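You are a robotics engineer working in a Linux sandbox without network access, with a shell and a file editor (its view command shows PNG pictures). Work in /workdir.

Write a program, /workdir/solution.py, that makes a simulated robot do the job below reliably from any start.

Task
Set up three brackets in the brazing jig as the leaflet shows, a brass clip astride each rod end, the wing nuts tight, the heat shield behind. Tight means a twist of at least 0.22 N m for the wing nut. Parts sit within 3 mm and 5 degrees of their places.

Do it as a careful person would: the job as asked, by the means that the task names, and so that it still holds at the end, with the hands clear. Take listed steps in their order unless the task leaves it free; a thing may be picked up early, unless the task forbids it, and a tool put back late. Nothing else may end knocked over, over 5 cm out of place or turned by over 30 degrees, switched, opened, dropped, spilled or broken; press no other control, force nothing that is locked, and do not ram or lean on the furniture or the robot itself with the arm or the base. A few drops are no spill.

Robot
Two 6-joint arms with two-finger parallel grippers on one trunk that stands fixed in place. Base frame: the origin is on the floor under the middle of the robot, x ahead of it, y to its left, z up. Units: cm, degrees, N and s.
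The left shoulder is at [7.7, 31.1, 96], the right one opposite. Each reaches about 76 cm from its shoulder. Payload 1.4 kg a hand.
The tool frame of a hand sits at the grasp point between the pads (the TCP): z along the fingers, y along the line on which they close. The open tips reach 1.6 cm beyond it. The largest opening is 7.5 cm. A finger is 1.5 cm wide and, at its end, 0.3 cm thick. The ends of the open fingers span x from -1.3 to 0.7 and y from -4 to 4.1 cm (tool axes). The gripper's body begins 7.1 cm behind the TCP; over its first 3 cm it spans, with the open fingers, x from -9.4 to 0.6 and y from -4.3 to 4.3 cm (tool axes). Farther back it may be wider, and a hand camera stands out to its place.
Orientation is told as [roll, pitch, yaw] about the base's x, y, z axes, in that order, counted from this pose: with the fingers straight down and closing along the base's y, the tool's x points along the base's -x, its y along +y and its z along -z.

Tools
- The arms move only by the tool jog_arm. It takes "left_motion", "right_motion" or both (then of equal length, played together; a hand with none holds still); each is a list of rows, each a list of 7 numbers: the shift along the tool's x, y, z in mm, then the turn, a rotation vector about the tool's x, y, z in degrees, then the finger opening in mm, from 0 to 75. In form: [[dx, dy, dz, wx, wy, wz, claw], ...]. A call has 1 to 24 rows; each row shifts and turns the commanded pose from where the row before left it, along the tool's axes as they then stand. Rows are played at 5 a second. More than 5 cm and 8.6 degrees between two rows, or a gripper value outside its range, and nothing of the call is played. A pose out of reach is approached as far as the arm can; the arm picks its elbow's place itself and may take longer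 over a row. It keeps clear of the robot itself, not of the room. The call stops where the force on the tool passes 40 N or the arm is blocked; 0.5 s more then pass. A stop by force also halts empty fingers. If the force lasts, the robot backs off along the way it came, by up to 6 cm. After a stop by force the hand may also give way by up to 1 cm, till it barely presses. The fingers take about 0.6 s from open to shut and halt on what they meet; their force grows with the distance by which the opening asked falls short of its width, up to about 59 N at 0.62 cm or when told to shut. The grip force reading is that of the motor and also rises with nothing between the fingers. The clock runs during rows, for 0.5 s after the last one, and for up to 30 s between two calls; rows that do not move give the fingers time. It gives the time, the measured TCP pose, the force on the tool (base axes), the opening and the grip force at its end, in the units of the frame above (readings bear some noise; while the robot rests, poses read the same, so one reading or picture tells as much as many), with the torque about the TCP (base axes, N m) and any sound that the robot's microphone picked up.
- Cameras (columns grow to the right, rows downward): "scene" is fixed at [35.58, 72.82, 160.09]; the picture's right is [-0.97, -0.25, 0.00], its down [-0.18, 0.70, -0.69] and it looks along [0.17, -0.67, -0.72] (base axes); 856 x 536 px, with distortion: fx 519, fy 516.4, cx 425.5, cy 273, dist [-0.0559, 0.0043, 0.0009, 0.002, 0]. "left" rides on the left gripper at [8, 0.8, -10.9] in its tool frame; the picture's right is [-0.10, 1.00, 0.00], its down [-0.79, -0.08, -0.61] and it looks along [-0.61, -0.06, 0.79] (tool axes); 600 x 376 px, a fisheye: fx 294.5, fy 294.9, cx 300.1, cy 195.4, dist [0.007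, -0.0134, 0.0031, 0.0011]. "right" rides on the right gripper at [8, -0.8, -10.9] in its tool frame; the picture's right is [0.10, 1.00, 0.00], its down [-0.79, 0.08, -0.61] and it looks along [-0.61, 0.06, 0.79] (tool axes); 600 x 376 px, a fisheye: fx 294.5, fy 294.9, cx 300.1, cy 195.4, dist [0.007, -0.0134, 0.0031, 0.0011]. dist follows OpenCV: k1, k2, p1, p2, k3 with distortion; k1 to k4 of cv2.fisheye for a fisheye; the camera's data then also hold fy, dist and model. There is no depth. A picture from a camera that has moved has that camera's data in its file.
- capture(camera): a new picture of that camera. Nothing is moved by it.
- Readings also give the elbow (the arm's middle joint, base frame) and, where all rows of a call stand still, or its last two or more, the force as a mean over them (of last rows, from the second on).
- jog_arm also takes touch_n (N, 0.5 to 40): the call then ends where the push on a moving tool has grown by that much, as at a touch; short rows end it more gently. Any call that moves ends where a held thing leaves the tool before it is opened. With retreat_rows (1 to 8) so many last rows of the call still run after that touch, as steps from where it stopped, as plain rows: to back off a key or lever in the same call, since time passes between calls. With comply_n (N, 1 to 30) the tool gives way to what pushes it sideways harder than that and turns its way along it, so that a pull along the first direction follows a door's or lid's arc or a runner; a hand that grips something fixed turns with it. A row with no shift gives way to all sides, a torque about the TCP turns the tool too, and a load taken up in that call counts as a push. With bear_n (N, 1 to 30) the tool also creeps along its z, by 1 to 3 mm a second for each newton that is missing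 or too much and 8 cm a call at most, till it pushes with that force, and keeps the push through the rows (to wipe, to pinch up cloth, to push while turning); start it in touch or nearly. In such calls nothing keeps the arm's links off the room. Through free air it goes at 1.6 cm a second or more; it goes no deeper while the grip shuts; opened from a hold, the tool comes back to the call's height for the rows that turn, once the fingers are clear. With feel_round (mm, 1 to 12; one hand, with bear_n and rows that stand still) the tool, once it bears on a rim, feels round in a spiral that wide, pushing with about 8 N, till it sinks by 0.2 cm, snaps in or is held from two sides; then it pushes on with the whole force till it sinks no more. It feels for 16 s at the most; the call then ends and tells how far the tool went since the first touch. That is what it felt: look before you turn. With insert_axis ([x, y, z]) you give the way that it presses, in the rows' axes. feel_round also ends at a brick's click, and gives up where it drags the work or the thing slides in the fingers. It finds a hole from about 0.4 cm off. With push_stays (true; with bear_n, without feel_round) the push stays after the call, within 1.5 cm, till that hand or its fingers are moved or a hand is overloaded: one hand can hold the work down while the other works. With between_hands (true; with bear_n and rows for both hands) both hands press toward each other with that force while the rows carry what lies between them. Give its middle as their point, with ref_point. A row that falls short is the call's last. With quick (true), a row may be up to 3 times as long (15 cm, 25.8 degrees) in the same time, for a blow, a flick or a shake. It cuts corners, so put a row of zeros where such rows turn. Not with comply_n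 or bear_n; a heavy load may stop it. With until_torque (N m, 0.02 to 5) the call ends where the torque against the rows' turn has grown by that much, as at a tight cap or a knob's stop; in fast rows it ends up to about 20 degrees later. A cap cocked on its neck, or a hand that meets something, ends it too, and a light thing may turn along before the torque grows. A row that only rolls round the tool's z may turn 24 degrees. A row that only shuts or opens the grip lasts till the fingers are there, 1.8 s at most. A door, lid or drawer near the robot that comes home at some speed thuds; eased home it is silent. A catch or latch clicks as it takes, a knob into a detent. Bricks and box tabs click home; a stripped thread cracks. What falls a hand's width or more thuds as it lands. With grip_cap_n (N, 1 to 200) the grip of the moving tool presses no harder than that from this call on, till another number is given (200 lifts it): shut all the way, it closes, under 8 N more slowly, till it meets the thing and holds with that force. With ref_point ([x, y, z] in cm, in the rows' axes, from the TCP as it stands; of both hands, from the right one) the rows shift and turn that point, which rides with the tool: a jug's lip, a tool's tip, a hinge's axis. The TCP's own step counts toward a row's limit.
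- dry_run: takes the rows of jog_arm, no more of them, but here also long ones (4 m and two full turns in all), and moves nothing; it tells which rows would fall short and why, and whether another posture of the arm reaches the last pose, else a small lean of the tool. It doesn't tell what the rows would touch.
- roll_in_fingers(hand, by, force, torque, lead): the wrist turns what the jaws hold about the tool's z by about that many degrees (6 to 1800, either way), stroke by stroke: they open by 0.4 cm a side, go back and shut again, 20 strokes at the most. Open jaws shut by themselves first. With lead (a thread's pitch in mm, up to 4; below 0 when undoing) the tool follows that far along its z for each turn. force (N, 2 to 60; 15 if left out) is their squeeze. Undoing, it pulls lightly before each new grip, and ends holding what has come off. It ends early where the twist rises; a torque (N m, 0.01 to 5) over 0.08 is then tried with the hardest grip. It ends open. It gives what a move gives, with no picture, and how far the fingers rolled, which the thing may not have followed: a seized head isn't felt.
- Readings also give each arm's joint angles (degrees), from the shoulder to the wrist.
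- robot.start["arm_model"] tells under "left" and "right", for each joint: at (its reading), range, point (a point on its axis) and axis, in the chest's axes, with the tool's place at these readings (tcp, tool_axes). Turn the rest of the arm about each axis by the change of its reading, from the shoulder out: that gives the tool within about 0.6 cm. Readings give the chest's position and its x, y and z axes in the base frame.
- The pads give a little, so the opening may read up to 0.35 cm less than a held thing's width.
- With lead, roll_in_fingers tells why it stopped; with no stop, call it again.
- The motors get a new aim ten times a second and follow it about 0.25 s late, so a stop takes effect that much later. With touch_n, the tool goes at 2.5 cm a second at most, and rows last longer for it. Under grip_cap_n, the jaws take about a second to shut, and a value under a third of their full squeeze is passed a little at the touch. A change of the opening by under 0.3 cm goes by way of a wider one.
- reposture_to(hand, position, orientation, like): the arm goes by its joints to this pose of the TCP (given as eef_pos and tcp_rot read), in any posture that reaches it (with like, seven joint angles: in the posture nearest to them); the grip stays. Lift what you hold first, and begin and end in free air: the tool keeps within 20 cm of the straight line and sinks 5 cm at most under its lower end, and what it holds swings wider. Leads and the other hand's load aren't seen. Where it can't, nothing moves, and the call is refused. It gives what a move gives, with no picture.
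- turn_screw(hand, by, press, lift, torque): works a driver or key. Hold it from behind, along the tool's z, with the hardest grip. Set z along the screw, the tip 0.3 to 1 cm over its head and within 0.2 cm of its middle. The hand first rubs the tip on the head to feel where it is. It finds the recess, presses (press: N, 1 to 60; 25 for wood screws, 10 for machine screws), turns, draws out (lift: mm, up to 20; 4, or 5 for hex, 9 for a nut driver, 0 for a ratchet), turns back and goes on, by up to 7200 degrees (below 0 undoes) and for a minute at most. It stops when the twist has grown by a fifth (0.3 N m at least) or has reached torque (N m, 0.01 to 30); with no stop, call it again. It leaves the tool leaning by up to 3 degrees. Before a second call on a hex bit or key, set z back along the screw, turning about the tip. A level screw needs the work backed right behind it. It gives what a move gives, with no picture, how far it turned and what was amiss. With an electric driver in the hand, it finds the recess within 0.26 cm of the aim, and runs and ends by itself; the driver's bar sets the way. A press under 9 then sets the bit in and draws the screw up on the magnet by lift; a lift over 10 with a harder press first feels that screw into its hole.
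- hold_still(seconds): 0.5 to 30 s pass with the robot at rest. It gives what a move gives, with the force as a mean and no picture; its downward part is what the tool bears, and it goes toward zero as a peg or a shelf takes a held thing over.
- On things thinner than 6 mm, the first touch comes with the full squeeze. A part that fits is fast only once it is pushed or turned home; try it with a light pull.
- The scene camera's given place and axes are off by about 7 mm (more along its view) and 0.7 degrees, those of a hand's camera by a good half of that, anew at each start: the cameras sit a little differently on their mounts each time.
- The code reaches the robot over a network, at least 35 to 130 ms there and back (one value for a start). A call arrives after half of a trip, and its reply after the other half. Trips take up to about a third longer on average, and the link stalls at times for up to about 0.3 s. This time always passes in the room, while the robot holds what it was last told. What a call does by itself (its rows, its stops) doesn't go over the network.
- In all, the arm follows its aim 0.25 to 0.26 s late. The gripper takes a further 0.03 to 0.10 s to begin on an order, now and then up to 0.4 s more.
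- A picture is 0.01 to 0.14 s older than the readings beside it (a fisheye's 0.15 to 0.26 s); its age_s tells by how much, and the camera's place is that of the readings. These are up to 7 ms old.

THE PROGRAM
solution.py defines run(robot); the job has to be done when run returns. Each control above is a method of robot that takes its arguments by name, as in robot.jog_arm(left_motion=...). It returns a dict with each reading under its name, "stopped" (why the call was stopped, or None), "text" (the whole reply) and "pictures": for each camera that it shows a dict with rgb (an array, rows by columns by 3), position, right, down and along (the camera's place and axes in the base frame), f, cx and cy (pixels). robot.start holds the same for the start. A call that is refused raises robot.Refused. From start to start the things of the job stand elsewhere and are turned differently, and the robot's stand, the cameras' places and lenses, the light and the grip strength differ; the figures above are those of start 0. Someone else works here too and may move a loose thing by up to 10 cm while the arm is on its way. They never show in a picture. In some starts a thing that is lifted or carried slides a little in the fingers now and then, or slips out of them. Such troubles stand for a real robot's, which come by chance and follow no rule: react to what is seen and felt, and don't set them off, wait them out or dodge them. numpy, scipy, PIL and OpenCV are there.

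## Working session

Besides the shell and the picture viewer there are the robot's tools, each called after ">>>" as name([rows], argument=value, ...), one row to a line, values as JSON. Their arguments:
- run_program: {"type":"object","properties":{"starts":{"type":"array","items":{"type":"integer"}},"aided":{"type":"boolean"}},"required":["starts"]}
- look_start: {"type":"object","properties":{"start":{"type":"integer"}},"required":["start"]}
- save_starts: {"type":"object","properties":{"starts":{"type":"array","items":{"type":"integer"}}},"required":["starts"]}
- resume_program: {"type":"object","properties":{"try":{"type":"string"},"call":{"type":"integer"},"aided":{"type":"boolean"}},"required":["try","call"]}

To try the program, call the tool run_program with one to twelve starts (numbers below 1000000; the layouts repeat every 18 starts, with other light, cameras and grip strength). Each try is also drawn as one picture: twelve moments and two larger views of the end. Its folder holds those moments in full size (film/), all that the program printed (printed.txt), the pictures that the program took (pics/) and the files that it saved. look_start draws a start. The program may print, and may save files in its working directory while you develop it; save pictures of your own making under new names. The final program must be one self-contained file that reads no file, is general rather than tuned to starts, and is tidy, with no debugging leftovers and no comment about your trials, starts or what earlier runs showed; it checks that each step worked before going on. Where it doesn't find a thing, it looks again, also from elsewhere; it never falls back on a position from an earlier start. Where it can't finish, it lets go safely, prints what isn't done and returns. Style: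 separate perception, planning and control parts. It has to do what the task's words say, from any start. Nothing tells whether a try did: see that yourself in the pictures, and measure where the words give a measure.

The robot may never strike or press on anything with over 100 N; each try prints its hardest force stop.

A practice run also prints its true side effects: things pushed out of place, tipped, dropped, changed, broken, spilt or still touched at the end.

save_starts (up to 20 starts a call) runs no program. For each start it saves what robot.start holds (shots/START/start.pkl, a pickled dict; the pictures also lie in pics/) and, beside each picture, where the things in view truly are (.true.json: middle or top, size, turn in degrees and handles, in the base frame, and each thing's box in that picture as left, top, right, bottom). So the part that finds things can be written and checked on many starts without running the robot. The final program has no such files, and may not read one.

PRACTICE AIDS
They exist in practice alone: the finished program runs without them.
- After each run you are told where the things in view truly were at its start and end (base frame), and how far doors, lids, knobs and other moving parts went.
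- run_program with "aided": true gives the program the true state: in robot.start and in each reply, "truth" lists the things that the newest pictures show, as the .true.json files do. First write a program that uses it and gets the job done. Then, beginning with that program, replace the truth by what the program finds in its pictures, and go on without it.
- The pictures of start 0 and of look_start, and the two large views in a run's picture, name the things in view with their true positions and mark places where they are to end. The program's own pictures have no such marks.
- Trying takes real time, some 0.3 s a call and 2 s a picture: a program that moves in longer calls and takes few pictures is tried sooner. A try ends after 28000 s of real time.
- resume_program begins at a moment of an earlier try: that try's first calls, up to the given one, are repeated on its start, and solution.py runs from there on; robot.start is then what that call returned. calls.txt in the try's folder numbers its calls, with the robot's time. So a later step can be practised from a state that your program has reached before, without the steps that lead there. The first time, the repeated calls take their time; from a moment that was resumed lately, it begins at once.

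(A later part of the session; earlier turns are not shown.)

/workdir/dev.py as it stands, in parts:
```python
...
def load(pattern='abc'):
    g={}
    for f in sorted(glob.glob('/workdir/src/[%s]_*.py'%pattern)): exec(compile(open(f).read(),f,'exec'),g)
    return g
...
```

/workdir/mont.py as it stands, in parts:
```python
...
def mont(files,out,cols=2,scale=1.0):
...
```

```bash
cd /workdir && cat lib0.py && cat e4.py && cat e2.py && cat e3.py && cat anyfit.py && cat jig2.py && cat mont.py && cat t.py
```

```text
import numpy as np, pickle, cv2
from scipy.spatial.transform import Rotation as Rot
np.set_printoptions(precision=2,suppress=True,linewidth=200)
R0=np.diag([-1.,1,-1])
def Rx(a): a=np.radians(a);c,s=np.cos(a),np.sin(a);return np.array([[1,0,0],[0,c,-s],[0,s,c]])
def Ry(a): a=np.radians(a);c,s=np.cos(a),np.sin(a);return np.array([[c,0,s],[0,1,0],[-s,0,c]])
def Rz(a): a=np.radians(a);c,s=np.cos(a),np.sin(a);return np.array([[c,-s,0],[s,c,0],[0,0,1]])
def Rrpy(r): return Rz(r[2])@Ry(r[1])@Rx(r[0])@R0
def lean(az,tilt): return Rz(az)@Ry(-tilt)@R0
L1,L2,B=26.4,np.hypot(24.5,6),np.degrees(np.arctan2(6,24.5))
SH={'left':np.array([6,30,96.]),'right':np.array([6,-30,96.])}
def ik(p,R,sh):
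    W=p-16.63*R[:,2]-4.4*R[:,0]-sh
    q1=np.degrees(np.arctan2(W[1],W[0]));A=Rz(-q1);W=A@W;Rl=A@R;z=Rl[:,2]
    phi=np.degrees(np.arctan2(z[0],z[2]))%360;q5=np.degrees(np.arcsin(z[1]))
    r=W[0]-2-7.4*np.sin(np.radians(phi));h=W[2]-7.4*np.cos(np.radians(phi));D=np.hypot(r,h)
    M=(Ry(phi)@Rx(-q5)).T@Rl;q6=np.degrees(np.arctan2(M[1,0],M[0,0]))
    e=np.arccos(np.clip((D*D-L1*L1-L2*L2)/(2*L1*L2),-1,1))
    q2=np.degrees(np.arctan2(r,h)-np.arctan2(L2*np.sin(e),L1+L2*np.cos(e)));q3=np.degrees(e)+B
    return np.array([q1,q2,q3,phi-q2-q3,q5,q6]),L1+L2-D
def fk(q,sh):
    A=Rz(q[0]);phi=q[1]+q[2]+q[3]
    W=np.array([2,0,0])+L1*Ry(q[1])[:,2]+L2*Ry(q[1]+q[2]-B)[:,2]+7.4*Ry(phi)[:,2]
    R=A@Ry(phi)@Rx(-q[4])@Rz(q[5])
    return sh+A@W+16.63*R[:,2]+4.4*R[:,0],R
def ok(p,R,sh,m=0.5):
    q,s=ik(p,R,sh);return s>m and abs(q[3])<87 and abs(q[4])<86 and abs(q[5])<116
class Arm:
    def __init__(s,robot,h):
        s.robot,s.h,s.sh=robot,h,SH[h];s.read(robot.start);s.cp,s.cR=s.p,s.R;s.w=75;s.log=[]
    def read(s,r):
        s.r=r;s.p=np.array(r[s.h+'_eef_pos']);s.R=Rrpy(r[s.h+'_tcp_rot']);s.f=np.array(r[s.h+'_wrist_force']);s.q=ik(s.p,s.R,s.sh)[0]
    def play(s,poses,w=None,**kw):
        if w is not None: s.w=w
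        rows=[];p,R=s.cp,s.cR
        for pn,Rn in poses:
            rows.append([float(x) for x in (*(R.T@(pn-p)*10),*Rot.from_matrix(R.T@Rn).as_rotvec(degrees=True),s.w)]);p,R=pn,Rn
        for i in range(0,len(rows),24):
            r=s.robot.jog_arm(**{s.h+'_motion':rows[i:i+24]},**kw)
            if r['stopped']: print('STOP',r['stopped']);break
        s.cp,s.cR=p,R;s.read(r);s.log.append((s.cp,s.cR,r[s.h+'_joint angles'],s.p,s.R,s.f,r['clock']))
        return r
    def joint(s,p,R,w=None,still=1):
        p=np.array(p,float)
        if not ok(p,R,s.sh): print('UNREACHABLE',p,ik(p,R,s.sh));return None
        q0=ik(s.cp,s.cR,s.sh)[0];q1=ik(p,R,s.sh)[0]
        for n in range(1,200):
            P=[fk(q0+(q1-q0)*i/n,s.sh) for i in range(n+1)]
            if all(np.linalg.norm(a[0]-b[0])<3.5 and Rot.from_matrix(a[1].T@b[1]).magnitude()<np.radians(7.5) for a,b in zip(P,P[1:])): break
        return s.play(P[1:]+[P[-1]]*still,w)
    def line(s,p,R=None,step=2,w=None,still=1,**kw):
        p=np.array(p,float);R=s.cR if R is None else R
        rv=Rot.from_matrix(s.cR.T@R).as_rotvec();n=int(max(1,np.ceil(np.linalg.norm(p-s.cp)/step),np.ceil(np.degrees(np.linalg.norm(rv))/7)))
        P=[(s.cp+(p-s.cp)*i/n,s.cR@Rot.from_rotvec(rv*i/n).as_matrix()) for i in range(1,n+1)]
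        if not all(ok(*x,s.sh) for x in P): print('UNREACHABLE line',p);return None
        return s.play(P+[P[-1]]*still,w,**kw)
    def cap(s,name,LOG):
        r=s.robot.capture(camera=s.h);LOG.append((name,s.h,r['pictures'][s.h],s.p,s.R,r.get('truth')));return r
def rpy(R):
    return [float(v) for v in Rot.from_matrix(R@R0.T).as_euler('xyz',degrees=True)]
def run(robot):
    LOG=[];J=[];A={h:Arm(robot,h) for h in SH}
    def cap(a,n): a.cap(n,LOG);LOG[-1]=LOG[-1]+(a.r[a.h+'_gripper_width'],a.r[a.h+'_wrist_force'],a.r[a.h+'_moment'],a.r[a.h+'_joint angles'])
    def rep(a,p,R):
        t=a.r['clock'];r=robot.reposture_to(hand=a.h,position=[float(v) for v in p],orientation=rpy(R));a.read(r);a.cp,a.cR=np.array(p,float),R
        print('rep',round(r['clock']-t,2),a.q-ik(a.cp,a.cR,a.sh)[0])
    def goq(a,q,tag,n=1):
        qa=ik(a.cp,a.cR,a.sh)[0];m=int(np.abs(q-qa).max()//1.7)+1;a.play([fk(qa+(q-qa)*(i+1)/m,a.sh) for i in range(m)]+[fk(q,a.sh)]*(n-1));J.append((a.h,tag,q.copy(),a.q.copy(),a.r['clock'],a.f,np.array(a.r[a.h+'_moment'])))
    for h,s in(('left',1),('right',-1)):
        a=A[h];rep(a,[52,8*s,92],lean(-20*s,30));rep(a,[52,8*s,92],lean(-20*s,30));q0=ik(a.cp,a.cR,a.sh)[0]
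        u=np.array([.15,.25,.25,.5,.4,.5])
        for k in [-8,-4,-2,-1,0,.5,1,1.5,2,1.5,1,.5,0,-.5,-1,-1.5,-2,-2.5,-3,-3.5,-4,-4,-4,-2,0,1,2,3]:
            goq(a,q0+u*k,'step')
        a.read(robot.hold_still(seconds=3));print('held',(a.q-q0)/u)
        rng=np.random.default_rng(2);n=0
        while n<20:
            p=np.array([rng.uniform(38,68),rng.uniform(-14,40)*s,rng.uniform(88,94)]);Rm=lean(rng.uniform(-85,45)*s,rng.uniform(0,45))
            if not ok(p,Rm,a.sh,1.) or p[0]>60 and abs(p[1])<22: continue
            qa=ik(a.cp,a.cR,a.sh)[0];a.joint(p,Rm);q=ik(p,Rm,a.sh)[0];J.append((h,'big',q,a.q.copy(),a.r['clock'],a.f,q-qa));n+=1
            d=rng.choice([-1,1],6)*u*8;goq(a,q+d/2,'mid');goq(a,q+d,'mid2',2)
        for sl in(2,1,.5,.2):
            R=lean(-75*s,35);p=np.array([50,4*s,90.])
            while ik(p,R,a.sh)[1]>sl: p[0]+=.02
            a.joint([45,15*s,98],lean(0,25));a.joint(p,R,still=1);cap(a,'far%s%.1f_0'%(h,sl));q1=a.q
            a.read(robot.hold_still(seconds=1.5));cap(a,'far%s%.1f_1'%(h,sl));print('far',sl,ik(p,R,a.sh)[0],q1,a.q)
        a.joint([35,35*s,102],lean(0,10))
    pickle.dump((LOG,J),open('log.pkl','wb'))
V=[('above', 'right', [67.1, -14.8, 89.1, -5.1, 42.1]), ('done', 'left', [64.4, 3.5, 89.5, -12.8, 44.1]), ('p7', 'left', [66.0, 13.8, 88.1, -15.0, 38.1]), ('p4', 'left', [69.6, 10.5, 91.5, -33.4, 52.3]), ('p5', 'left', [70.8, 6.5, 93.3, -0.6, 60.6]), ('p6', 'right', [73.2, -14.7, 93.0, -1.1, 59.2]), ('p2', 'left', [77.1, 2.8, 98.2, -4.2, 101.5]), ('p3', 'right', [79.3, -12.4, 99.2, 1.5, 107.2])]
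def run(robot):
    LOG=[];A={h:Arm(robot,h) for h in SH}
    for h in A:
        a=A[h];s=1 if h=='left' else -1
        for name,hh,x in V:
            if hh!=h: continue
            a.joint([50,15*s,101],lean(0,35))
            R=lean(x[3],x[4]);a.joint(np.array(x[:3])+[-5,0,6],R);a.joint(x[:3],R,still=2)
            for i in range(3 if name in('above','p4') else 1):
                a.cap(name+str(i),LOG);a.line(a.cp+[-.1,.2*s,.15],still=2)
            a.joint(np.array(x[:3])+[-5,0,6],R)
        a.joint([35,40*s,102],lean(0,10))
    pickle.dump(LOG,open('log.pkl','wb'))
def run(robot):
    LOG=[];A={h:Arm(robot,h) for h in SH};L,R=A['left'],A['right']
    rng=np.random.default_rng(1)
    def cap(a,n): a.cap(n,LOG);LOG[-1]=LOG[-1]+(a.r[a.h+'_gripper_width'],a.r[a.h+'_wrist_force'],a.r[a.h+'_moment'],a.r[a.h+'_joint angles'])
    for h,s in(('left',1),('right',-1)):
        a=A[h];a.joint([40,25*s,100],lean(0,20))
        if s>0: a.joint([58,6,92],lean(-10,45))
        else: a.joint([58,-10,92],lean(10,45))
        for w in(75,55,35,15,0):
            a.play([(a.cp,a.cR)]*4,w);cap(a,'fing%s%d'%(h,w))
        a.play([(a.cp,a.cR)]*3,75)
        n=0
        while n<16:
            p=np.array([rng.uniform(38,62),rng.uniform(-14,20)*s-2,rng.uniform(89,97)]);az=rng.uniform(-85,45)*s;t=rng.uniform(0,50);Rm=lean(az,t)
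            c=p+Rm@[8,0,-10.9];look=c+Rm@[-.4,0,.92]*(c[2]-82)/max(.2,-(Rm@[-.4,0,.92])[2])
            if not ok(p,Rm,a.sh,1) or c[2]<90 or abs(look[0]-50)>8 or abs(look[1]+2)>13: continue
            a.joint(p,Rm,still=2);cap(a,'cal%s%d'%(h,n));n+=1
        a.joint([45,15*s,98],lean(0,25))
        if s>0:
            for i,(p,az,t) in enumerate([([57,4,89],-75,35),([62,8,89],-10,40),([57,12,89],-60,35)]):
                if a.joint(p,lean(az,t),still=2): cap(a,'fork%d'%i)
            a.joint([45,25,98],lean(0,25))
            for i,(p,az,t) in enumerate([([42,29,92],0,0),([50,29,92],0,15),([44,33,80],-75,30),([41,31,80],0,40),([55,38,87],-70,15),([40,22,79],0,35),([42,23,79],-40,35)]):
                if a.joint(p,lean(az,t),still=2): cap(a,'lb%d'%i)
        else:
            a.joint([45,-35,98],lean(0,25))
            for i,(p,az,t) in enumerate([([43,-39,93],0,0),([52,-39,90],0,15),([40,-38,80],0,40),([40,-38,80],20,40),([47,-48,79],30,40),([46,-48,79],-30,35),([52,-44,81],60,35),([45,-54,79],-20,30)]):
                if a.joint(p,lean(az,t),still=2): cap(a,'rb%d'%i)
        a.joint([35,35*s,102],lean(0,10))
    # the right camera looks at the left fingers
    L.joint([42,4,97],lean(-30,25),w=75);R.joint([42,-8,104],lean(75,25),still=2);cap(R,'see0');LOG[-1]+=(L.p,L.R)
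    L.joint([42,4,97],lean(0,20),w=0,still=3);cap(R,'see1');LOG[-1]+=(L.p,L.R)
    L.joint([42,4,97],lean(-80,25),w=40,still=3);cap(R,'see2');LOG[-1]+=(L.p,L.R)
    print(robot.dry_run(left_motion=[[1,0,0,0,0,0,40]])['text']);print(robot.dry_run(left_motion=[[-400,0,0,0,0,0,40]])['text'])
    pickle.dump(LOG,open('log.pkl','wb'))
from dev import *
globals().update(load('ac'))
from scipy.spatial import cKDTree
def proj(pic,cam,bodies):
    out=[]
    for s,w in bodies:
        T=inverse(cam)@w;out.append((carry(T,s.samples[0]),s.samples[1]@T[:3,:3].T))
    return np.concatenate([o[0] for o in out]),np.concatenate([o[1] for o in out])
def fitany(build,G,free,spans=(6,4,3,2,2),prior=1.0,verbose=True,sig=None):
    """build(G)->list of (pic,cam,bodies,screens,maskfn)"""
    G0=dict(G);sig=sig or {}
    for span in spans:
        V=build(G);M=[]
        for pic,cam,bodies,screens,mask in V:
            o=Outline(pic,cam,bodies,screens)
            if not len(o): M.append(None);continue
            off,cl=o.measure(span);w=o.weights*cl/(1+(off/(.3*span))**2)**2
            if mask is not None: w=w*~mask(o.pixels)
            M.append((o,off,w,carry(inverse(cam),o.points),o.tangents@cam[:3,:3]))
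        cols=[]
        for n in free:
            g=dict(G);g[n]+=.002;col=[]
            for m,(pic,cam,bodies,_,_),(_,cam0,bodies0,_,_) in zip(M,build(g),V):
                if m is None: continue
                o,off,w,P,T=m
                if np.array_equal(cam,cam0) and all(a[0] is b[0] and np.array_equal(a[1],b[1]) for a,b in zip(bodies,bodies0)): col.append(np.zeros(len(o)));continue
                P1,T1=proj(pic,cam,bodies);i=cKDTree(np.c_[P1,np.abs(T1)*.3]).query(np.c_[P,np.abs(T)*.3])[1]
                d=P1[i]-P;d-=T1[i]*(d*T1[i]).sum(1)[:,None];d[np.linalg.norm(d,axis=1)>.015]=0
                col.append(((pic.pixels(P+d)-pic.pixels(P))*o.normals).sum(1)/.002)
            cols.append(np.concatenate(col))
        J=np.array(cols).T;off=np.concatenate([m[1] for m in M if m]);w=np.concatenate([m[2] for m in M if m])
        pr=np.array([prior/sig.get(k,1)**2 for k in free])
        H=J.T@(J*w[:,None])+np.diag(pr);x=np.linalg.solve(H,J.T@(w*off)+pr*np.array([G0[k]-G[k] for k in free]))
        for k,d in zip(free,x): G[k]+=d
    sd=np.sqrt(np.diag(np.linalg.inv(H)))*.5
    if verbose:
        print('rms',np.array([np.sqrt((m[2]*m[1]**2).sum()/(m[2].sum()+1e-9)) for m in M if m]))
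        print(' '.join('%s=%.2f(%.2f)'%(k,G[k],s) for k,s in zip(free,sd) if '_' not in k))
def P6(G,n): return step_pose(np.array([G.get(n+str(i),0.) for i in range(6)]))
def N6(n,idx=range(6)): return [n+str(i) for i in idx]
def Z6(G,n):
    for k in N6(n): G.setdefault(k,0.)
def tool_of(p,R): return pose(p,R)
from anyfit import *
import lib0
JG=dict(sB=-4.4,sF=-8.0,sL=4.2,sR=-3.0,sz=.8,rB=6.45,rF=-1.6,rW=2.6,rz=1.0,fW=2.05,fx=3.0,fF=-1.55,fz=1.5,fc=.2,fh=1.3,tr=.4,tz=3.7,jF=-10.8,jB=10.8,jL=16.9,jR=-16.9,
 p1x=-7.4,p1y=3.4,p2x=-7.4,p2y=-.8,pr=.28,ph=1.35,pt=1.75,bx=6.15,bh=1.6,bt=2.1,kx=9.0,kw=.68,kv=.88,ko=.98,ki=9.4,ke=11.55,kE=11.85,kh=2.0,kz=3.0,kq=2.2,st=11.5)
def jig(g):
    g=type('g',(),g);s=Shape(.3)
    s.add(box((g.jF,g.jB),(g.jR,g.jL),(-.3,0)),keep=lambda a,b:min(a[2],b[2])>-.01)
    for y in(g.st,0,-g.st):
        s.add(box((g.sF,g.sB),(y+g.sR,y+g.sL),(0,g.sz)))
        s.add(box((g.rF,g.rB),(y-g.rW,y+g.rW),(0,g.rz)))
        o=lambda w:[*arc(g.fx,y,w,-90,90,13),(g.fF,y+w),(g.fF,y-w)]
        s.add(np.r_[prism(o(g.fW),g.rz,g.fh),prism(o(g.fW-g.fc),g.rz,g.fz)],crease=60)
        s.add(lathe(0,y,[(g.tr,g.fz),(g.tr,g.tz-.08),(g.tr-.08,g.tz)]),crease=80)
        for x,yy in((g.p1x,g.p1y),(g.p2x,g.p2y)): s.add(lathe(x,y+yy,[(g.pr,g.sz),(g.pr,g.ph),(.06,g.pt)]),crease=80)
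        s.add(lathe(g.bx,y,[(g.pr,g.rz),(g.pr,g.bh),(.06,g.bt)]),crease=80)
    for sy in(1,-1):
        for sx in(1,-1):
            s.add([(g.kx+sx*x,sy*y,z) for y in(g.ki,g.ke) for x,z in((g.kw,0),(g.ko,0),(g.kw,g.kh),(g.kv,g.kz),(g.ko,g.kz))],shade=-1,crease=170)
        s.add(box((g.kx-g.ko,g.kx+g.ko),(sy*g.ke,sy*g.kE),(0,g.kq)),shade=-1,crease=170)
    return s
import fing
FG=pickle.load(open('fing.pkl','rb'));F={s:fing.finger(FG,s) for s in(1,-1)}
BODY=Shape().add(box((-9,.9),(-6.5,6.5),(-12,-4.3)),edges=False)
def hand(tool,w): return [(F[s],tool@pose((0,s*w/2,0))) for s in(1,-1)]+[(BODY,tool)]
def refine(pic,cam,bodies,mount,w,spans=(6,4,3,2,2)):
    for span in spans:
        o=Outline(pic,cam,bodies,hand(cam@inverse(mount),w));off,cl=o.measure(span);wt=o.weights*cl/(1+(off/(.3*span))**2)**2
        J=np.array([((pic.pixels(carry(inverse(cam@step_pose(np.eye(6)[j]*.001)),o.points))-o.pixels)*o.normals).sum(1)/.001 for j in range(6)]).T
        H=J.T@(J*wt[:,None])+np.eye(6);cam=cam@step_pose(np.linalg.solve(H,J.T@(wt*off)))
    return cam,(o.support()*o.weights).sum()/o.weights.sum(),H
if __name__=='__main__':
    S=jig(JG);out={}
    for n,J0 in(('8',(51.8,-5.3,81.7)),('3',None)):
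        LOG=pickle.load(open('runs/005_start%s/log.pkl'%n,'rb'));ims=[]
        for h in('left','right'):
          for l in LOG:
            if l[1]!=h or l[0][:3] not in('cal','for'): continue
            pic=Picture(l[2]);T=pose(l[3],l[4]);mount=P6(FG,h+n)@inverse(T)@pic.told;best=(0,)
            first=l[0].endswith('t0')
            if first: corr=np.eye(3);Jp=np.array((51,-5,81.5))
            cam=T@mount;o=Outline(pic,cam,[(S,pose(Jp))],hand(T,l[6]));G=grid((3,3,2),.5);sc=o.match(G,4.)
            for k in range(5):
                g=G[sc.argmax()];sc[np.linalg.norm(G-g,axis=1)<1.5]=-9
                st=o.climb(np.r_[g,0,0,0],np.diag([.7,.7,.7,4,4,2])**2)
                c,q,H=refine(pic,pose(-Jp)@inverse(o.motion(st))@cam,[(S,np.eye(4))],mount,l[6],(5,4,3,3,2,2))
                if q>best[0]: best=(q,c,H)
                if q>.7: break
            q,c,H=best;Tt=c@inverse(mount)
            if q>.6: corr=T[:3,:3].T@Tt[:3,:3];Jp=T[:3,3]-Tt[:3,3]
            print(n,l[0],k,round(q,2),T[:3,3]-Tt[:3,3],pose_step(inverse(T)@Tt)[3:],flush=True)
            out[n,l[0]]=dict(q=q,cam=c,H=H,mount=mount,T=T,h=h,w=l[6],joints=l[9],force=l[7],moment=l[8])
    pickle.dump(out,open('cal.pkl','wb'))
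import sys,cv2,numpy as np
def mont(files,out,cols=2,scale=1.0):
    ims=[]
    for f in files:
        im=cv2.imread(f) if isinstance(f,str) else f
        if scale!=1: im=cv2.resize(im,None,fx=scale,fy=scale,interpolation=cv2.INTER_CUBIC if scale>1 else cv2.INTER_AREA)
        if isinstance(f,str): cv2.putText(im,f.split('/')[-1][:-4],(5,15),0,0.5,(0,255,255),1)
        ims.append(im)
    h=max(i.shape[0] for i in ims);w=max(i.shape[1] for i in ims)
    ims=[cv2.copyMakeBorder(i,0,h-i.shape[0],0,w-i.shape[1],0) for i in ims]
    while len(ims)%cols: ims.append(np.zeros_like(ims[0]))
    cv2.imwrite(out,np.vstack([np.hstack(ims[i:i+cols]) for i in range(0,len(ims),cols)]))
if __name__=='__main__':
    mont(sys.argv[4:],sys.argv[1],int(sys.argv[2]),float(sys.argv[3]))
from dev import *
globals().update(load('abc'))
for n in '80':
    LOG,J=pickle.load(open('runs/007_start%s/log.pkl'%n,'rb'))
    for h in('left','right'):
        E=[];T=[]
        for j in J:
            if j[0]!=h or j[1]=='big': continue
            q=j[3];T0=links(q,np.zeros(3))[-1];Jm=[]
            for k in range(6):
                T1=links(q+np.eye(6)[k]*.01,np.zeros(3))[-1];Jm.append(np.r_[(T1-T0)[:3,3]/100,Rotation.from_matrix(T1[:3,:3]@T0[:3,:3].T).as_rotvec()]/np.radians(.01))
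            T.append(np.array(Jm)@np.r_[j[5],j[6]]);E.append(np.radians(j[3]-j[2]))
        E=np.array(E);T=np.array(T);c=np.array([np.polyfit(E[:,k],T[:,k],1) for k in range(6)])
        print(n,h,'kp',c[:,0],'bias',c[:,1],'res',(T-E*c[:,0]-c[:,1]).std(0))
```

View /workdir/start0/pics/000_scene.png

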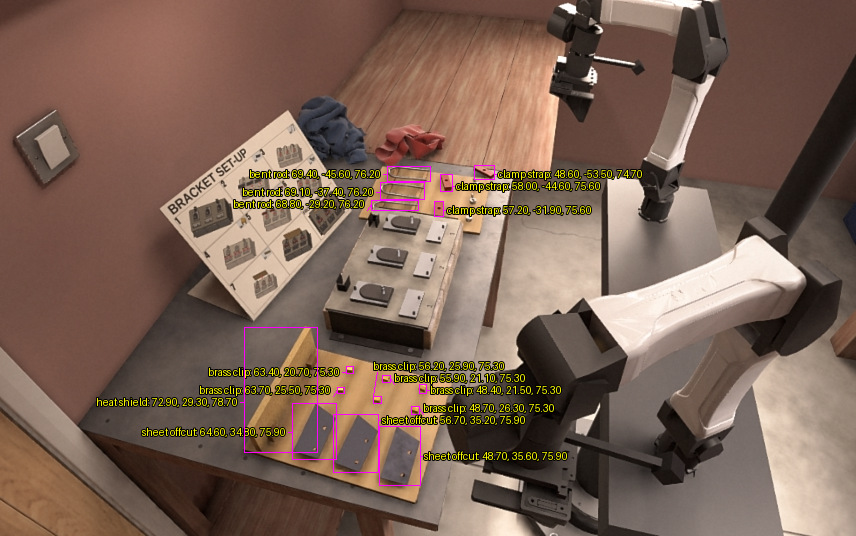

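```bash
cd /workdir && python3 -c "
import json,glob
for s in range(18):
    d=json.load(open(glob.glob(f'shots/{s}/pics/*scene*.true.json')[0]))
    if s==0: print(d if isinstance(d,list) and len(str(d))<200 else str(d)[:1500])
    L=d if isinstance(d,list) else d.get('things',d)
    print(s,'; '.join('%s %s %s'%(t['name'].replace(' ','_')[-12:],[round(v) for v in t['centre'][:2]],round(t.get('yaw',0))) for t in L))
"; ls runs; ls pics v | head -50
```

```text
{'time_s': 0.0, 'things': [{'name': 'sheet offcut', 'centre': [48.7, 35.6, 75.9], 'size': [9.8, 4.8, 0.2], 'yaw': -91.0, 'tilt': 0, 'foot_top_z': [75.8, 76.0], 'box': [379, 426, 420, 485]}, {'name': 'bent rod', 'centre': [68.8, -29.2, 76.2], 'size': [5.4, 11.7, 0.6], 'yaw': -87.0, 'tilt': 0, 'foot_top_z': [75.9, 76.5], 'box': [371, 200, 418, 210]}, {'name': 'clamp strap', 'centre': [57.2, -31.9, 75.6], 'size': [6.4, 2.0, 1.4], 'yaw': -80.0, 'tilt': 0, 'foot_top_z': [74.9, 76.3], 'box': [434, 201, 443, 216]}, {'name': 'brass clip', 'centre': [48.7, 26.3, 75.3], 'size': [1.0, 1.2, 0.8], 'yaw': -93.0, 'tilt': 0, 'foot_top_z': [74.9, 75.7], 'box': [411, 406, 419, 414]}, {'name': 'brass clip', 'centre': [48.4, 21.5, 75.3], 'size': [1.0, 1.2, 0.8], 'yaw': -100.0, 'tilt': 0, 'foot_top_z': [74.9, 75.7], 'box': [419, 384, 426, 393]}, {'name': 'sheet offcut', 'centre': [56.7, 35.2, 75.9], 'size': [9.8, 4.8, 0.2], 'yaw': -96.0, 'tilt': 0, 'foot_top_z': [75.8, 76.0], 'box': [333, 414, 378, 472]}, {'name': 'bent rod', 'centre': [69.1, -37.4, 76.2], 'size': [5.4, 11.7, 0.6], 'yaw': -90.0, 'tilt': 0, 'foot_top_z': [75.9, 76.5], 'box': [380, 182, 424, 199]}, {'name': 'clamp strap', 'centre': [58.0, -44.6, 75.6], 'size': [6.4, 2.0, 1.4], 'yaw': 112.0, 'tilt': 0, 'foot_top_z': [74.9, 76.3], 'box': [440, 174, 452, 191]}, {'name': 'brass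 clip', 'centre': [56.2, 25.9, 75.3], 'size': [1.0, 1.2, 0.8], 'yaw': -86.0, 'tilt': 0, 'foot_top_z': [74.9, 75.7], 'box': [373, 396, 381, 403]}, {'name': 'brass
0 sheet_offcut [49, 36] -91; bent_rod [69, -29] -87; clamp_strap [57, -32] -80; brass_clip [49, 26] -93; brass_clip [48, 22] -100; sheet_offcut [57, 35] -96; bent_rod [69, -37] -90; clamp_strap [58, -45] 112; brass_clip [56, 26] -86; brass_clip [56, 21] -93; sheet_offcut [65, 35] -92; bent_rod [69, -46] -86; clamp_strap [49, -54] 149; brass_clip [64, 26] -79; brass_clip [63, 21] -86; heat_shield [73, 29] -93
1 sheet_offcut [42, 43] -87; bent_rod [62, -20] -89; clamp_strap [40, -2] -59; brass_clip [43, 34] -89; brass_clip [43, 29] -96; sheet_offcut [50, 43] -92; bent_rod [62, -29] -92; clamp_strap [41, -44] 161; sheet_offcut [58, 44] -88; bent_rod [62, -37] -88; clamp_strap [56, -46] 96; heat_shield [67, 38] -89; wing_nut [42, -19] 66; wing_nut [43, -29] -70; wing_nut [43, -36] -50; rod_board [55, -29] -90
2 sheet_offcut [32, 34] -87; bent_rod [51, -29] -89; clamp_strap [27, -35] -91; brass_clip [32, 25] -89; brass_clip [32, 20] -96; sheet_offcut [40, 34] -92; bent_rod [51, -37] -92; clamp_strap [30, -53] -33; brass_clip [40, 25] -82; brass_clip [40, 20] -89; sheet_offcut [48, 34] -88; bent_rod [51, -46] -88; clamp_strap [64, -32] -54; brass_clip [47, 25] -75; brass_clip [47, 20] -82; heat_shield [56, 29] -89
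3 sheet_offcut [38, 34] -88; bent_rod [58, -30] -89; clamp_strap [51, -57] 161; brass_clip [39, 25] -90; brass_clip [39, 20] -97; sheet_offcut [46, 34] -93; bent_rod [58, -39] -92; clamp_strap [68, -19] -6; brass_clip [46, 25] -83; brass_clip [47, 20] -90; sheet_offcut [54, 34] -89; bent_rod [58, -47] -89; clamp_strap [44, -50] 90; brass_clip [54, 25] -76; brass_clip [54, 20] -83; heat_shield [63, 29] -90
4 sheet_offcut [43, 31] -91; bent_rod [62, -35] -90; clamp_strap [71, -26] 86; brass_clip [43, 22] -93; brass_clip [43, 17] -100; sheet_offcut [51, 31] -96; bent_rod [62, -43] -93; clamp_strap [50, -43] -4; brass_clip [51, 21] -86; brass_clip [50, 17] -93; sheet_offcut [59, 30] -92; bent_rod [62, -51] -89; clamp_strap [51, -48] 157; brass_clip [58, 21] -79; brass_clip [58, 16] -86; heat_shield [68, 25] -93
5 sheet_offcut [48, 36] -87; bent_rod [69, -30] -90; clamp_strap [46, -56] 110; brass_clip [49, 27] -89; brass_clip [49, 22] -96; sheet_offcut [56, 36] -92; bent_rod [69, -38] -93; clamp_strap [59, -56] 0; brass_clip [56, 27] -82; brass_clip [56, 22] -89; sheet_offcut [64, 36] -88; bent_rod [68, -46] -90; clamp_strap [54, -37] 119; brass_clip [64, 27] -75; brass_clip [64, 22] -82; heat_shield [73, 31] -89
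6 sheet_offcut [43, 43] -85; bent_rod [64, -19] -88; clamp_strap [48, -20] 99; brass_clip [44, 34] -87; brass_clip [44, 29] -94; sheet_offcut [51, 43] -90; bent_rod [64, -27] -91; clamp_strap [40, -17] 98; sheet_offcut [59, 44] -86; bent_rod [65, -36] -88; clamp_strap [49, -45] -73; heat_shield [68, 39] -87; wing_nut [44, -20] -89; wing_nut [45, -28] -69; wing_nut [45, -35] -49; sheet_board [55, 38] -87
7 sheet_offcut [46, 35] -87; bent_rod [62, -29] -87; clamp_strap [70, -21] 172; brass_clip [47, 26] -89; brass_clip [47, 21] -96; sheet_offcut [54, 36] -92; bent_rod [62, -37] -90; clamp_strap [44, -56] -134; brass_clip [54, 26] -82; brass_clip [54, 22] -89; sheet_offcut [62, 36] -88; bent_rod [62, -46] -86; clamp_strap [52, -43] -127; brass_clip [62, 26] -75; brass_clip [62, 22] -82; heat_shield [71, 31] -89
8 sheet_offcut [36, 34] -88; bent_rod [57, -31] -93; clamp_strap [45, -48] 123; brass_clip [37, 24] -90; brass_clip [37, 20] -97; sheet_offcut [44, 34] -93; bent_rod [57, -39] -96; clamp_strap [37, -9] -72; brass_clip [45, 24] -83; brass_clip [45, 20] -90; sheet_offcut [52, 34] -89; bent_rod [56, -47] -92; clamp_strap [43, -56] -158; brass_clip [52, 24] -76; brass_clip [52, 20] -83; heat_shield [61, 29] -90
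9 sheet_offcut [40, 34] -89; bent_rod [56, -30] -86; clamp_strap [37, -55] -25; brass_clip [41, 24] -91; brass_clip [41, 20] -98; sheet_offcut [48, 34] -94; bent_rod [57, -38] -89; clamp_strap [44, -35] -88; brass_clip [48, 24] -84; brass_clip [48, 19] -91; sheet_offcut [56, 33] -90; bent_rod [57, -46] -85; clamp_strap [67, -32] -93; brass_clip [56, 24] -77; brass_clip [56, 19] -84; heat_shield [65, 28] -91
10 sheet_offcut [51, 34] -89; bent_rod [68, -30] -89; clamp_strap [43, -19] 42; brass_clip [51, 24] -91; brass_clip [51, 20] -98; sheet_offcut [58, 34] -94; bent_rod [68, -39] -92; clamp_strap [48, -53] 38; sheet_offcut [67, 33] -90; bent_rod [68, -47] -88; clamp_strap [57, -43] 128; heat_shield [75, 28] -91; wing_nut [48, -31] -90; wing_nut [48, -39] -70; wing_nut [46, -46] -130; rod_board [60, -39] -90
11 sheet_offcut [45, 40] -91; bent_rod [64, -24] -87; clamp_strap [54, -29] -121; brass_clip [45, 30] -93; brass_clip [44, 26] -100; sheet_offcut [53, 39] -96; bent_rod [64, -32] -90; clamp_strap [42, -49] 22; brass_clip [52, 30] -86; brass_clip [52, 25] -93; sheet_offcut [61, 39] -92; bent_rod [65, -40] -87; clamp_strap [53, -51] 158; brass_clip [60, 30] -79; brass_clip [60, 25] -86; heat_shield [69, 33] -93
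12 sheet_offcut [48, 41] -90; bent_rod [64, -24] -90; clamp_strap [41, -14] -73; brass_clip [48, 32] -92; brass_clip [48, 27] -99; sheet_offcut [56, 41] -95; bent_rod [64, -32] -93; clamp_strap [50, -49] 157; brass_clip [56, 32] -85; sheet_offcut [64, 41] -91; bent_rod [64, -41] -89; clamp_strap [39, -32] -91; brass_clip [63, 31] -78; heat_shield [72, 35] -92; wing_nut [44, -25] -91; wing_nut [44, -32] -71
13 sheet_offcut [45, 46] -91; bent_rod [62, -20] -89; clamp_strap [71, -12] 57; brass_clip [45, 36] -93; brass_clip [45, 31] -100; sheet_offcut [53, 45] -96; bent_rod [62, -29] -92; clamp_strap [51, -44] -80; brass_clip [53, 36] -86; sheet_offcut [61, 45] -92; bent_rod [62, -37] -88; clamp_strap [37, -41] 100; brass_clip [60, 36] -79; brass_clip [60, 31] -86; heat_shield [69, 39] -93; wing_nut [43, -21] -90
14 sheet_offcut [49, 34] -90; bent_rod [66, -31] -90; clamp_strap [44, -14] -138; brass_clip [49, 24] -92; brass_clip [49, 19] -99; sheet_offcut [57, 33] -95; bent_rod [66, -39] -93; clamp_strap [46, -22] 105; brass_clip [56, 24] -85; brass_clip [56, 19] -92; sheet_offcut [65, 33] -91; bent_rod [66, -47] -90; clamp_strap [52, -34] -159; brass_clip [64, 24] -78; brass_clip [64, 19] -85; heat_shield [73, 28] -92
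15 sheet_offcut [46, 28] -87; bent_rod [68, -35] -89; clamp_strap [48, -58] -6; brass_clip [47, 19] -89; brass_clip [47, 14] -96; sheet_offcut [54, 28] -92; bent_rod [68, -44] -92; clamp_strap [54, -51] 139; brass_clip [55, 19] -82; brass_clip [55, 14] -89; sheet_offcut [62, 28] -88; bent_rod [68, -52] -88; clamp_strap [46, -25] -151; brass_clip [62, 19] -75; brass_clip [62, 14] -82; heat_shield [71, 23] -89
16 sheet_offcut [47, 33] -86; bent_rod [69, -29] -88; clamp_strap [44, -9] -77; brass_clip [48, 24] -88; brass_clip [48, 19] -95; sheet_offcut [55, 34] -91; bent_rod [69, -37] -91; clamp_strap [79, -13] -27; brass_clip [56, 24] -81; brass_clip [56, 19] -88; sheet_offcut [63, 34] -87; bent_rod [69, -45] -88; clamp_strap [46, -55] -49; brass_clip [63, 24] -74; brass_clip [63, 20] -81; heat_shield [72, 29] -88
17 sheet_offcut [46, 51] -89; bent_rod [62, -15] -89; clamp_strap [41, -9] -8; brass_clip [47, 41] -91; brass_clip [47, 37] -98; sheet_offcut [54, 51] -94; bent_rod [62, -24] -92; clamp_strap [51, -12] 155; brass_clip [54, 41] -84; brass_clip [54, 36] -91; sheet_offcut [62, 50] -90; bent_rod [62, -32] -88; clamp_strap [51, -37] 64; brass_clip [62, 41] -77; brass_clip [62, 36] -84; heat_shield [71, 45] -91
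002_start0
003_start8
004_start8
005_start3
005_start8
006_start0
006_start3
006_start5
006_start8
007_start0
007_start8
pics:

v:
a.png
above.png
b.png
jig0.png
leaf0.png
scenes0.png
scenes1.png
scenes2.png
```

```bash
cd /workdir && python3 -c "
import pickle,cv2,numpy as np
from mont import mont
L=pickle.load(open('runs/005_start8/log.pkl','rb'))
print([l[0] for l in L])
print({k:(v if k!='rgb' else v.shape) for k,v in L[0][2].items()})
ims=[np.rot90(l[2]['rgb'][...,::-1],2).copy() for l in L if l[0] in ('lb0','lb1','lb3','rb0','rb1','rb2','calleft0','fork0','fingleft15')]
mont(ims,'v/a.png',3)
s=pickle.load(open('shots/0/start.pkl','rb'));print(s.keys());print({k:(v if k!='rgb' else v.shape) for k,v in s['pictures']['scene'].items()});print(s['arm_model'])
"
```

```text
['fingleft75', 'fingleft55', 'fingleft35', 'fingleft15', 'fingleft0', 'calleft0', 'calleft1', 'calleft2', 'calleft3', 'calleft4', 'calleft5', 'calleft6', 'calleft7', 'calleft8', 'calleft9', 'calleft10', 'calleft11', 'calleft12', 'calleft13', 'calleft14', 'calleft15', 'fork0', 'fork1', 'fork2', 'lb0', 'lb1', 'lb2', 'lb3', 'lb4', 'lb5', 'lb6', 'fingright75', 'fingright55', 'fingright35', 'fingright15', 'fingright0', 'calright0', 'calright1', 'calright2', 'calright3', 'calright4', 'calright5', 'calright6', 'calright7', 'calright8', 'calright9', 'calright10', 'calright11', 'calright12', 'calright13', 'calright14', 'calright15', 'rb0', 'rb1', 'rb2', 'rb3', 'rb4', 'rb5', 'rb6', 'rb7', 'see0', 'see1', 'see2']
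{'position': array([44.55,  9.36, 94.1 ]), 'right': array([0.2508, 0.9649, 0.0768]), 'down': array([ 0.1176, -0.109 ,  0.987 ]), 'along': array([ 0.9609, -0.2386, -0.1408]), 'f': 294.5, 'cx': 300.1, 'cy': 195.4, 'fy': 294.9, 'dist': array([ 0.007 , -0.0134,  0.0031,  0.0011]), 'model': 'fisheye', 'age_s': 0.215, 'rgb': (376, 600, 3)}
dict_keys(['stopped', 'text', 'clock', 'left_eef_pos', 'left_tcp_rot', 'left_wrist_force', 'left_moment', 'left_gripper_width', 'left_grip_force', 'left_joint angles', 'left_elbow', 'right_eef_pos', 'right_tcp_rot', 'right_wrist_force', 'right_moment', 'right_gripper_width', 'right_grip_force', 'right_joint angles', 'right_elbow', 'chest position', 'chest axes', 'pictures', 'arm_model'])
{'position': array([ 35.58,  72.82, 160.09]), 'right': array([-0.9682, -0.2503,  0.    ]), 'down': array([-0.1802,  0.6969, -0.6942]), 'along': array([ 0.1738, -0.6721, -0.7198]), 'f': 519.0, 'cx': 425.5, 'cy': 273.0, 'fy': 516.4, 'dist': array([-0.0559,  0.0043,  0.0009,  0.002 ,  0.    ]), 'model': 'radial', 'age_s': 0.072, 'rgb': (536, 856, 3)}
{'left': {'at': [-32.41, 5.31, 0.0, 92.92, 81.77, 90.4, -31.98], 'range': [[-148.0, 173.0], [-88.0, 118.0], [0.0, 0.0], [2.0, 175.0], [-88.0, 88.0], [2.0, 178.0], [-118.0, 118.0]], 'point': [[6.0, 30.0, -4.09], [7.69, 31.07, 0.0], [7.69, 31.07, 0.0], [9.75, 32.38, 26.29], [30.95, 45.84, 28.72], [34.28, 47.96, 21.32], [30.93, 45.86, 17.79]], 'axis': [[0.0, 0.0, -1.0], [-0.536, 0.8442, 0.0], [0.0, 0.0, 0.0], [-0.536, 0.8442, 0.0], [-0.536, 0.8442, 0.0], [0.8442, 0.536, 0.0], [0.0037, -0.006, 1.0]], 'slides': [False, False, False, False, False, False, False], 'tcp': [26.48, 45.9, 4.71], 'tool_axes': [[-1.0, -0.0076, 0.0037], [-0.0076, 1.0, 0.006], [-0.0037, 0.006, -1.0]]}, 'right': {'at': [-34.36, 4.93, 0.0, 93.11, 81.76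, 90.62, -33.81], 'range': [[-148.0, 173.0], [-88.0, 118.0], [0.0, 0.0], [2.0, 175.0], [-88.0, 88.0], [2.0, 178.0], [-118.0, 118.0]], 'point': [[6.0, -30.0, -4.09], [7.65, -31.13, 0.0], [7.65, -31.13, 0.0], [9.53, -32.41, 26.3], [30.24, -46.57, 28.82], [33.53, -48.82, 21.43], [30.25, -46.63, 17.89]], 'axis': [[0.0, 0.0, 1.0], [0.5644, 0.8255, 0.0], [0.0, 0.0, 0.0], [0.5644, 0.8255, 0.0], [0.5644, 0.8255, 0.0], [-0.8255, 0.5644, -0.0035], [-0.0032, -0.0109, -0.9999]], 'slides': [False, False, False, False, False, False, False], 'tcp': [25.81, -46.73, 4.8], 'tool_axes': [[-1.0, 0.0096, 0.0031], [0.0096, 0.9999, -0.0109], [-0.0032, -0.0109, -0.9999]]}}
```

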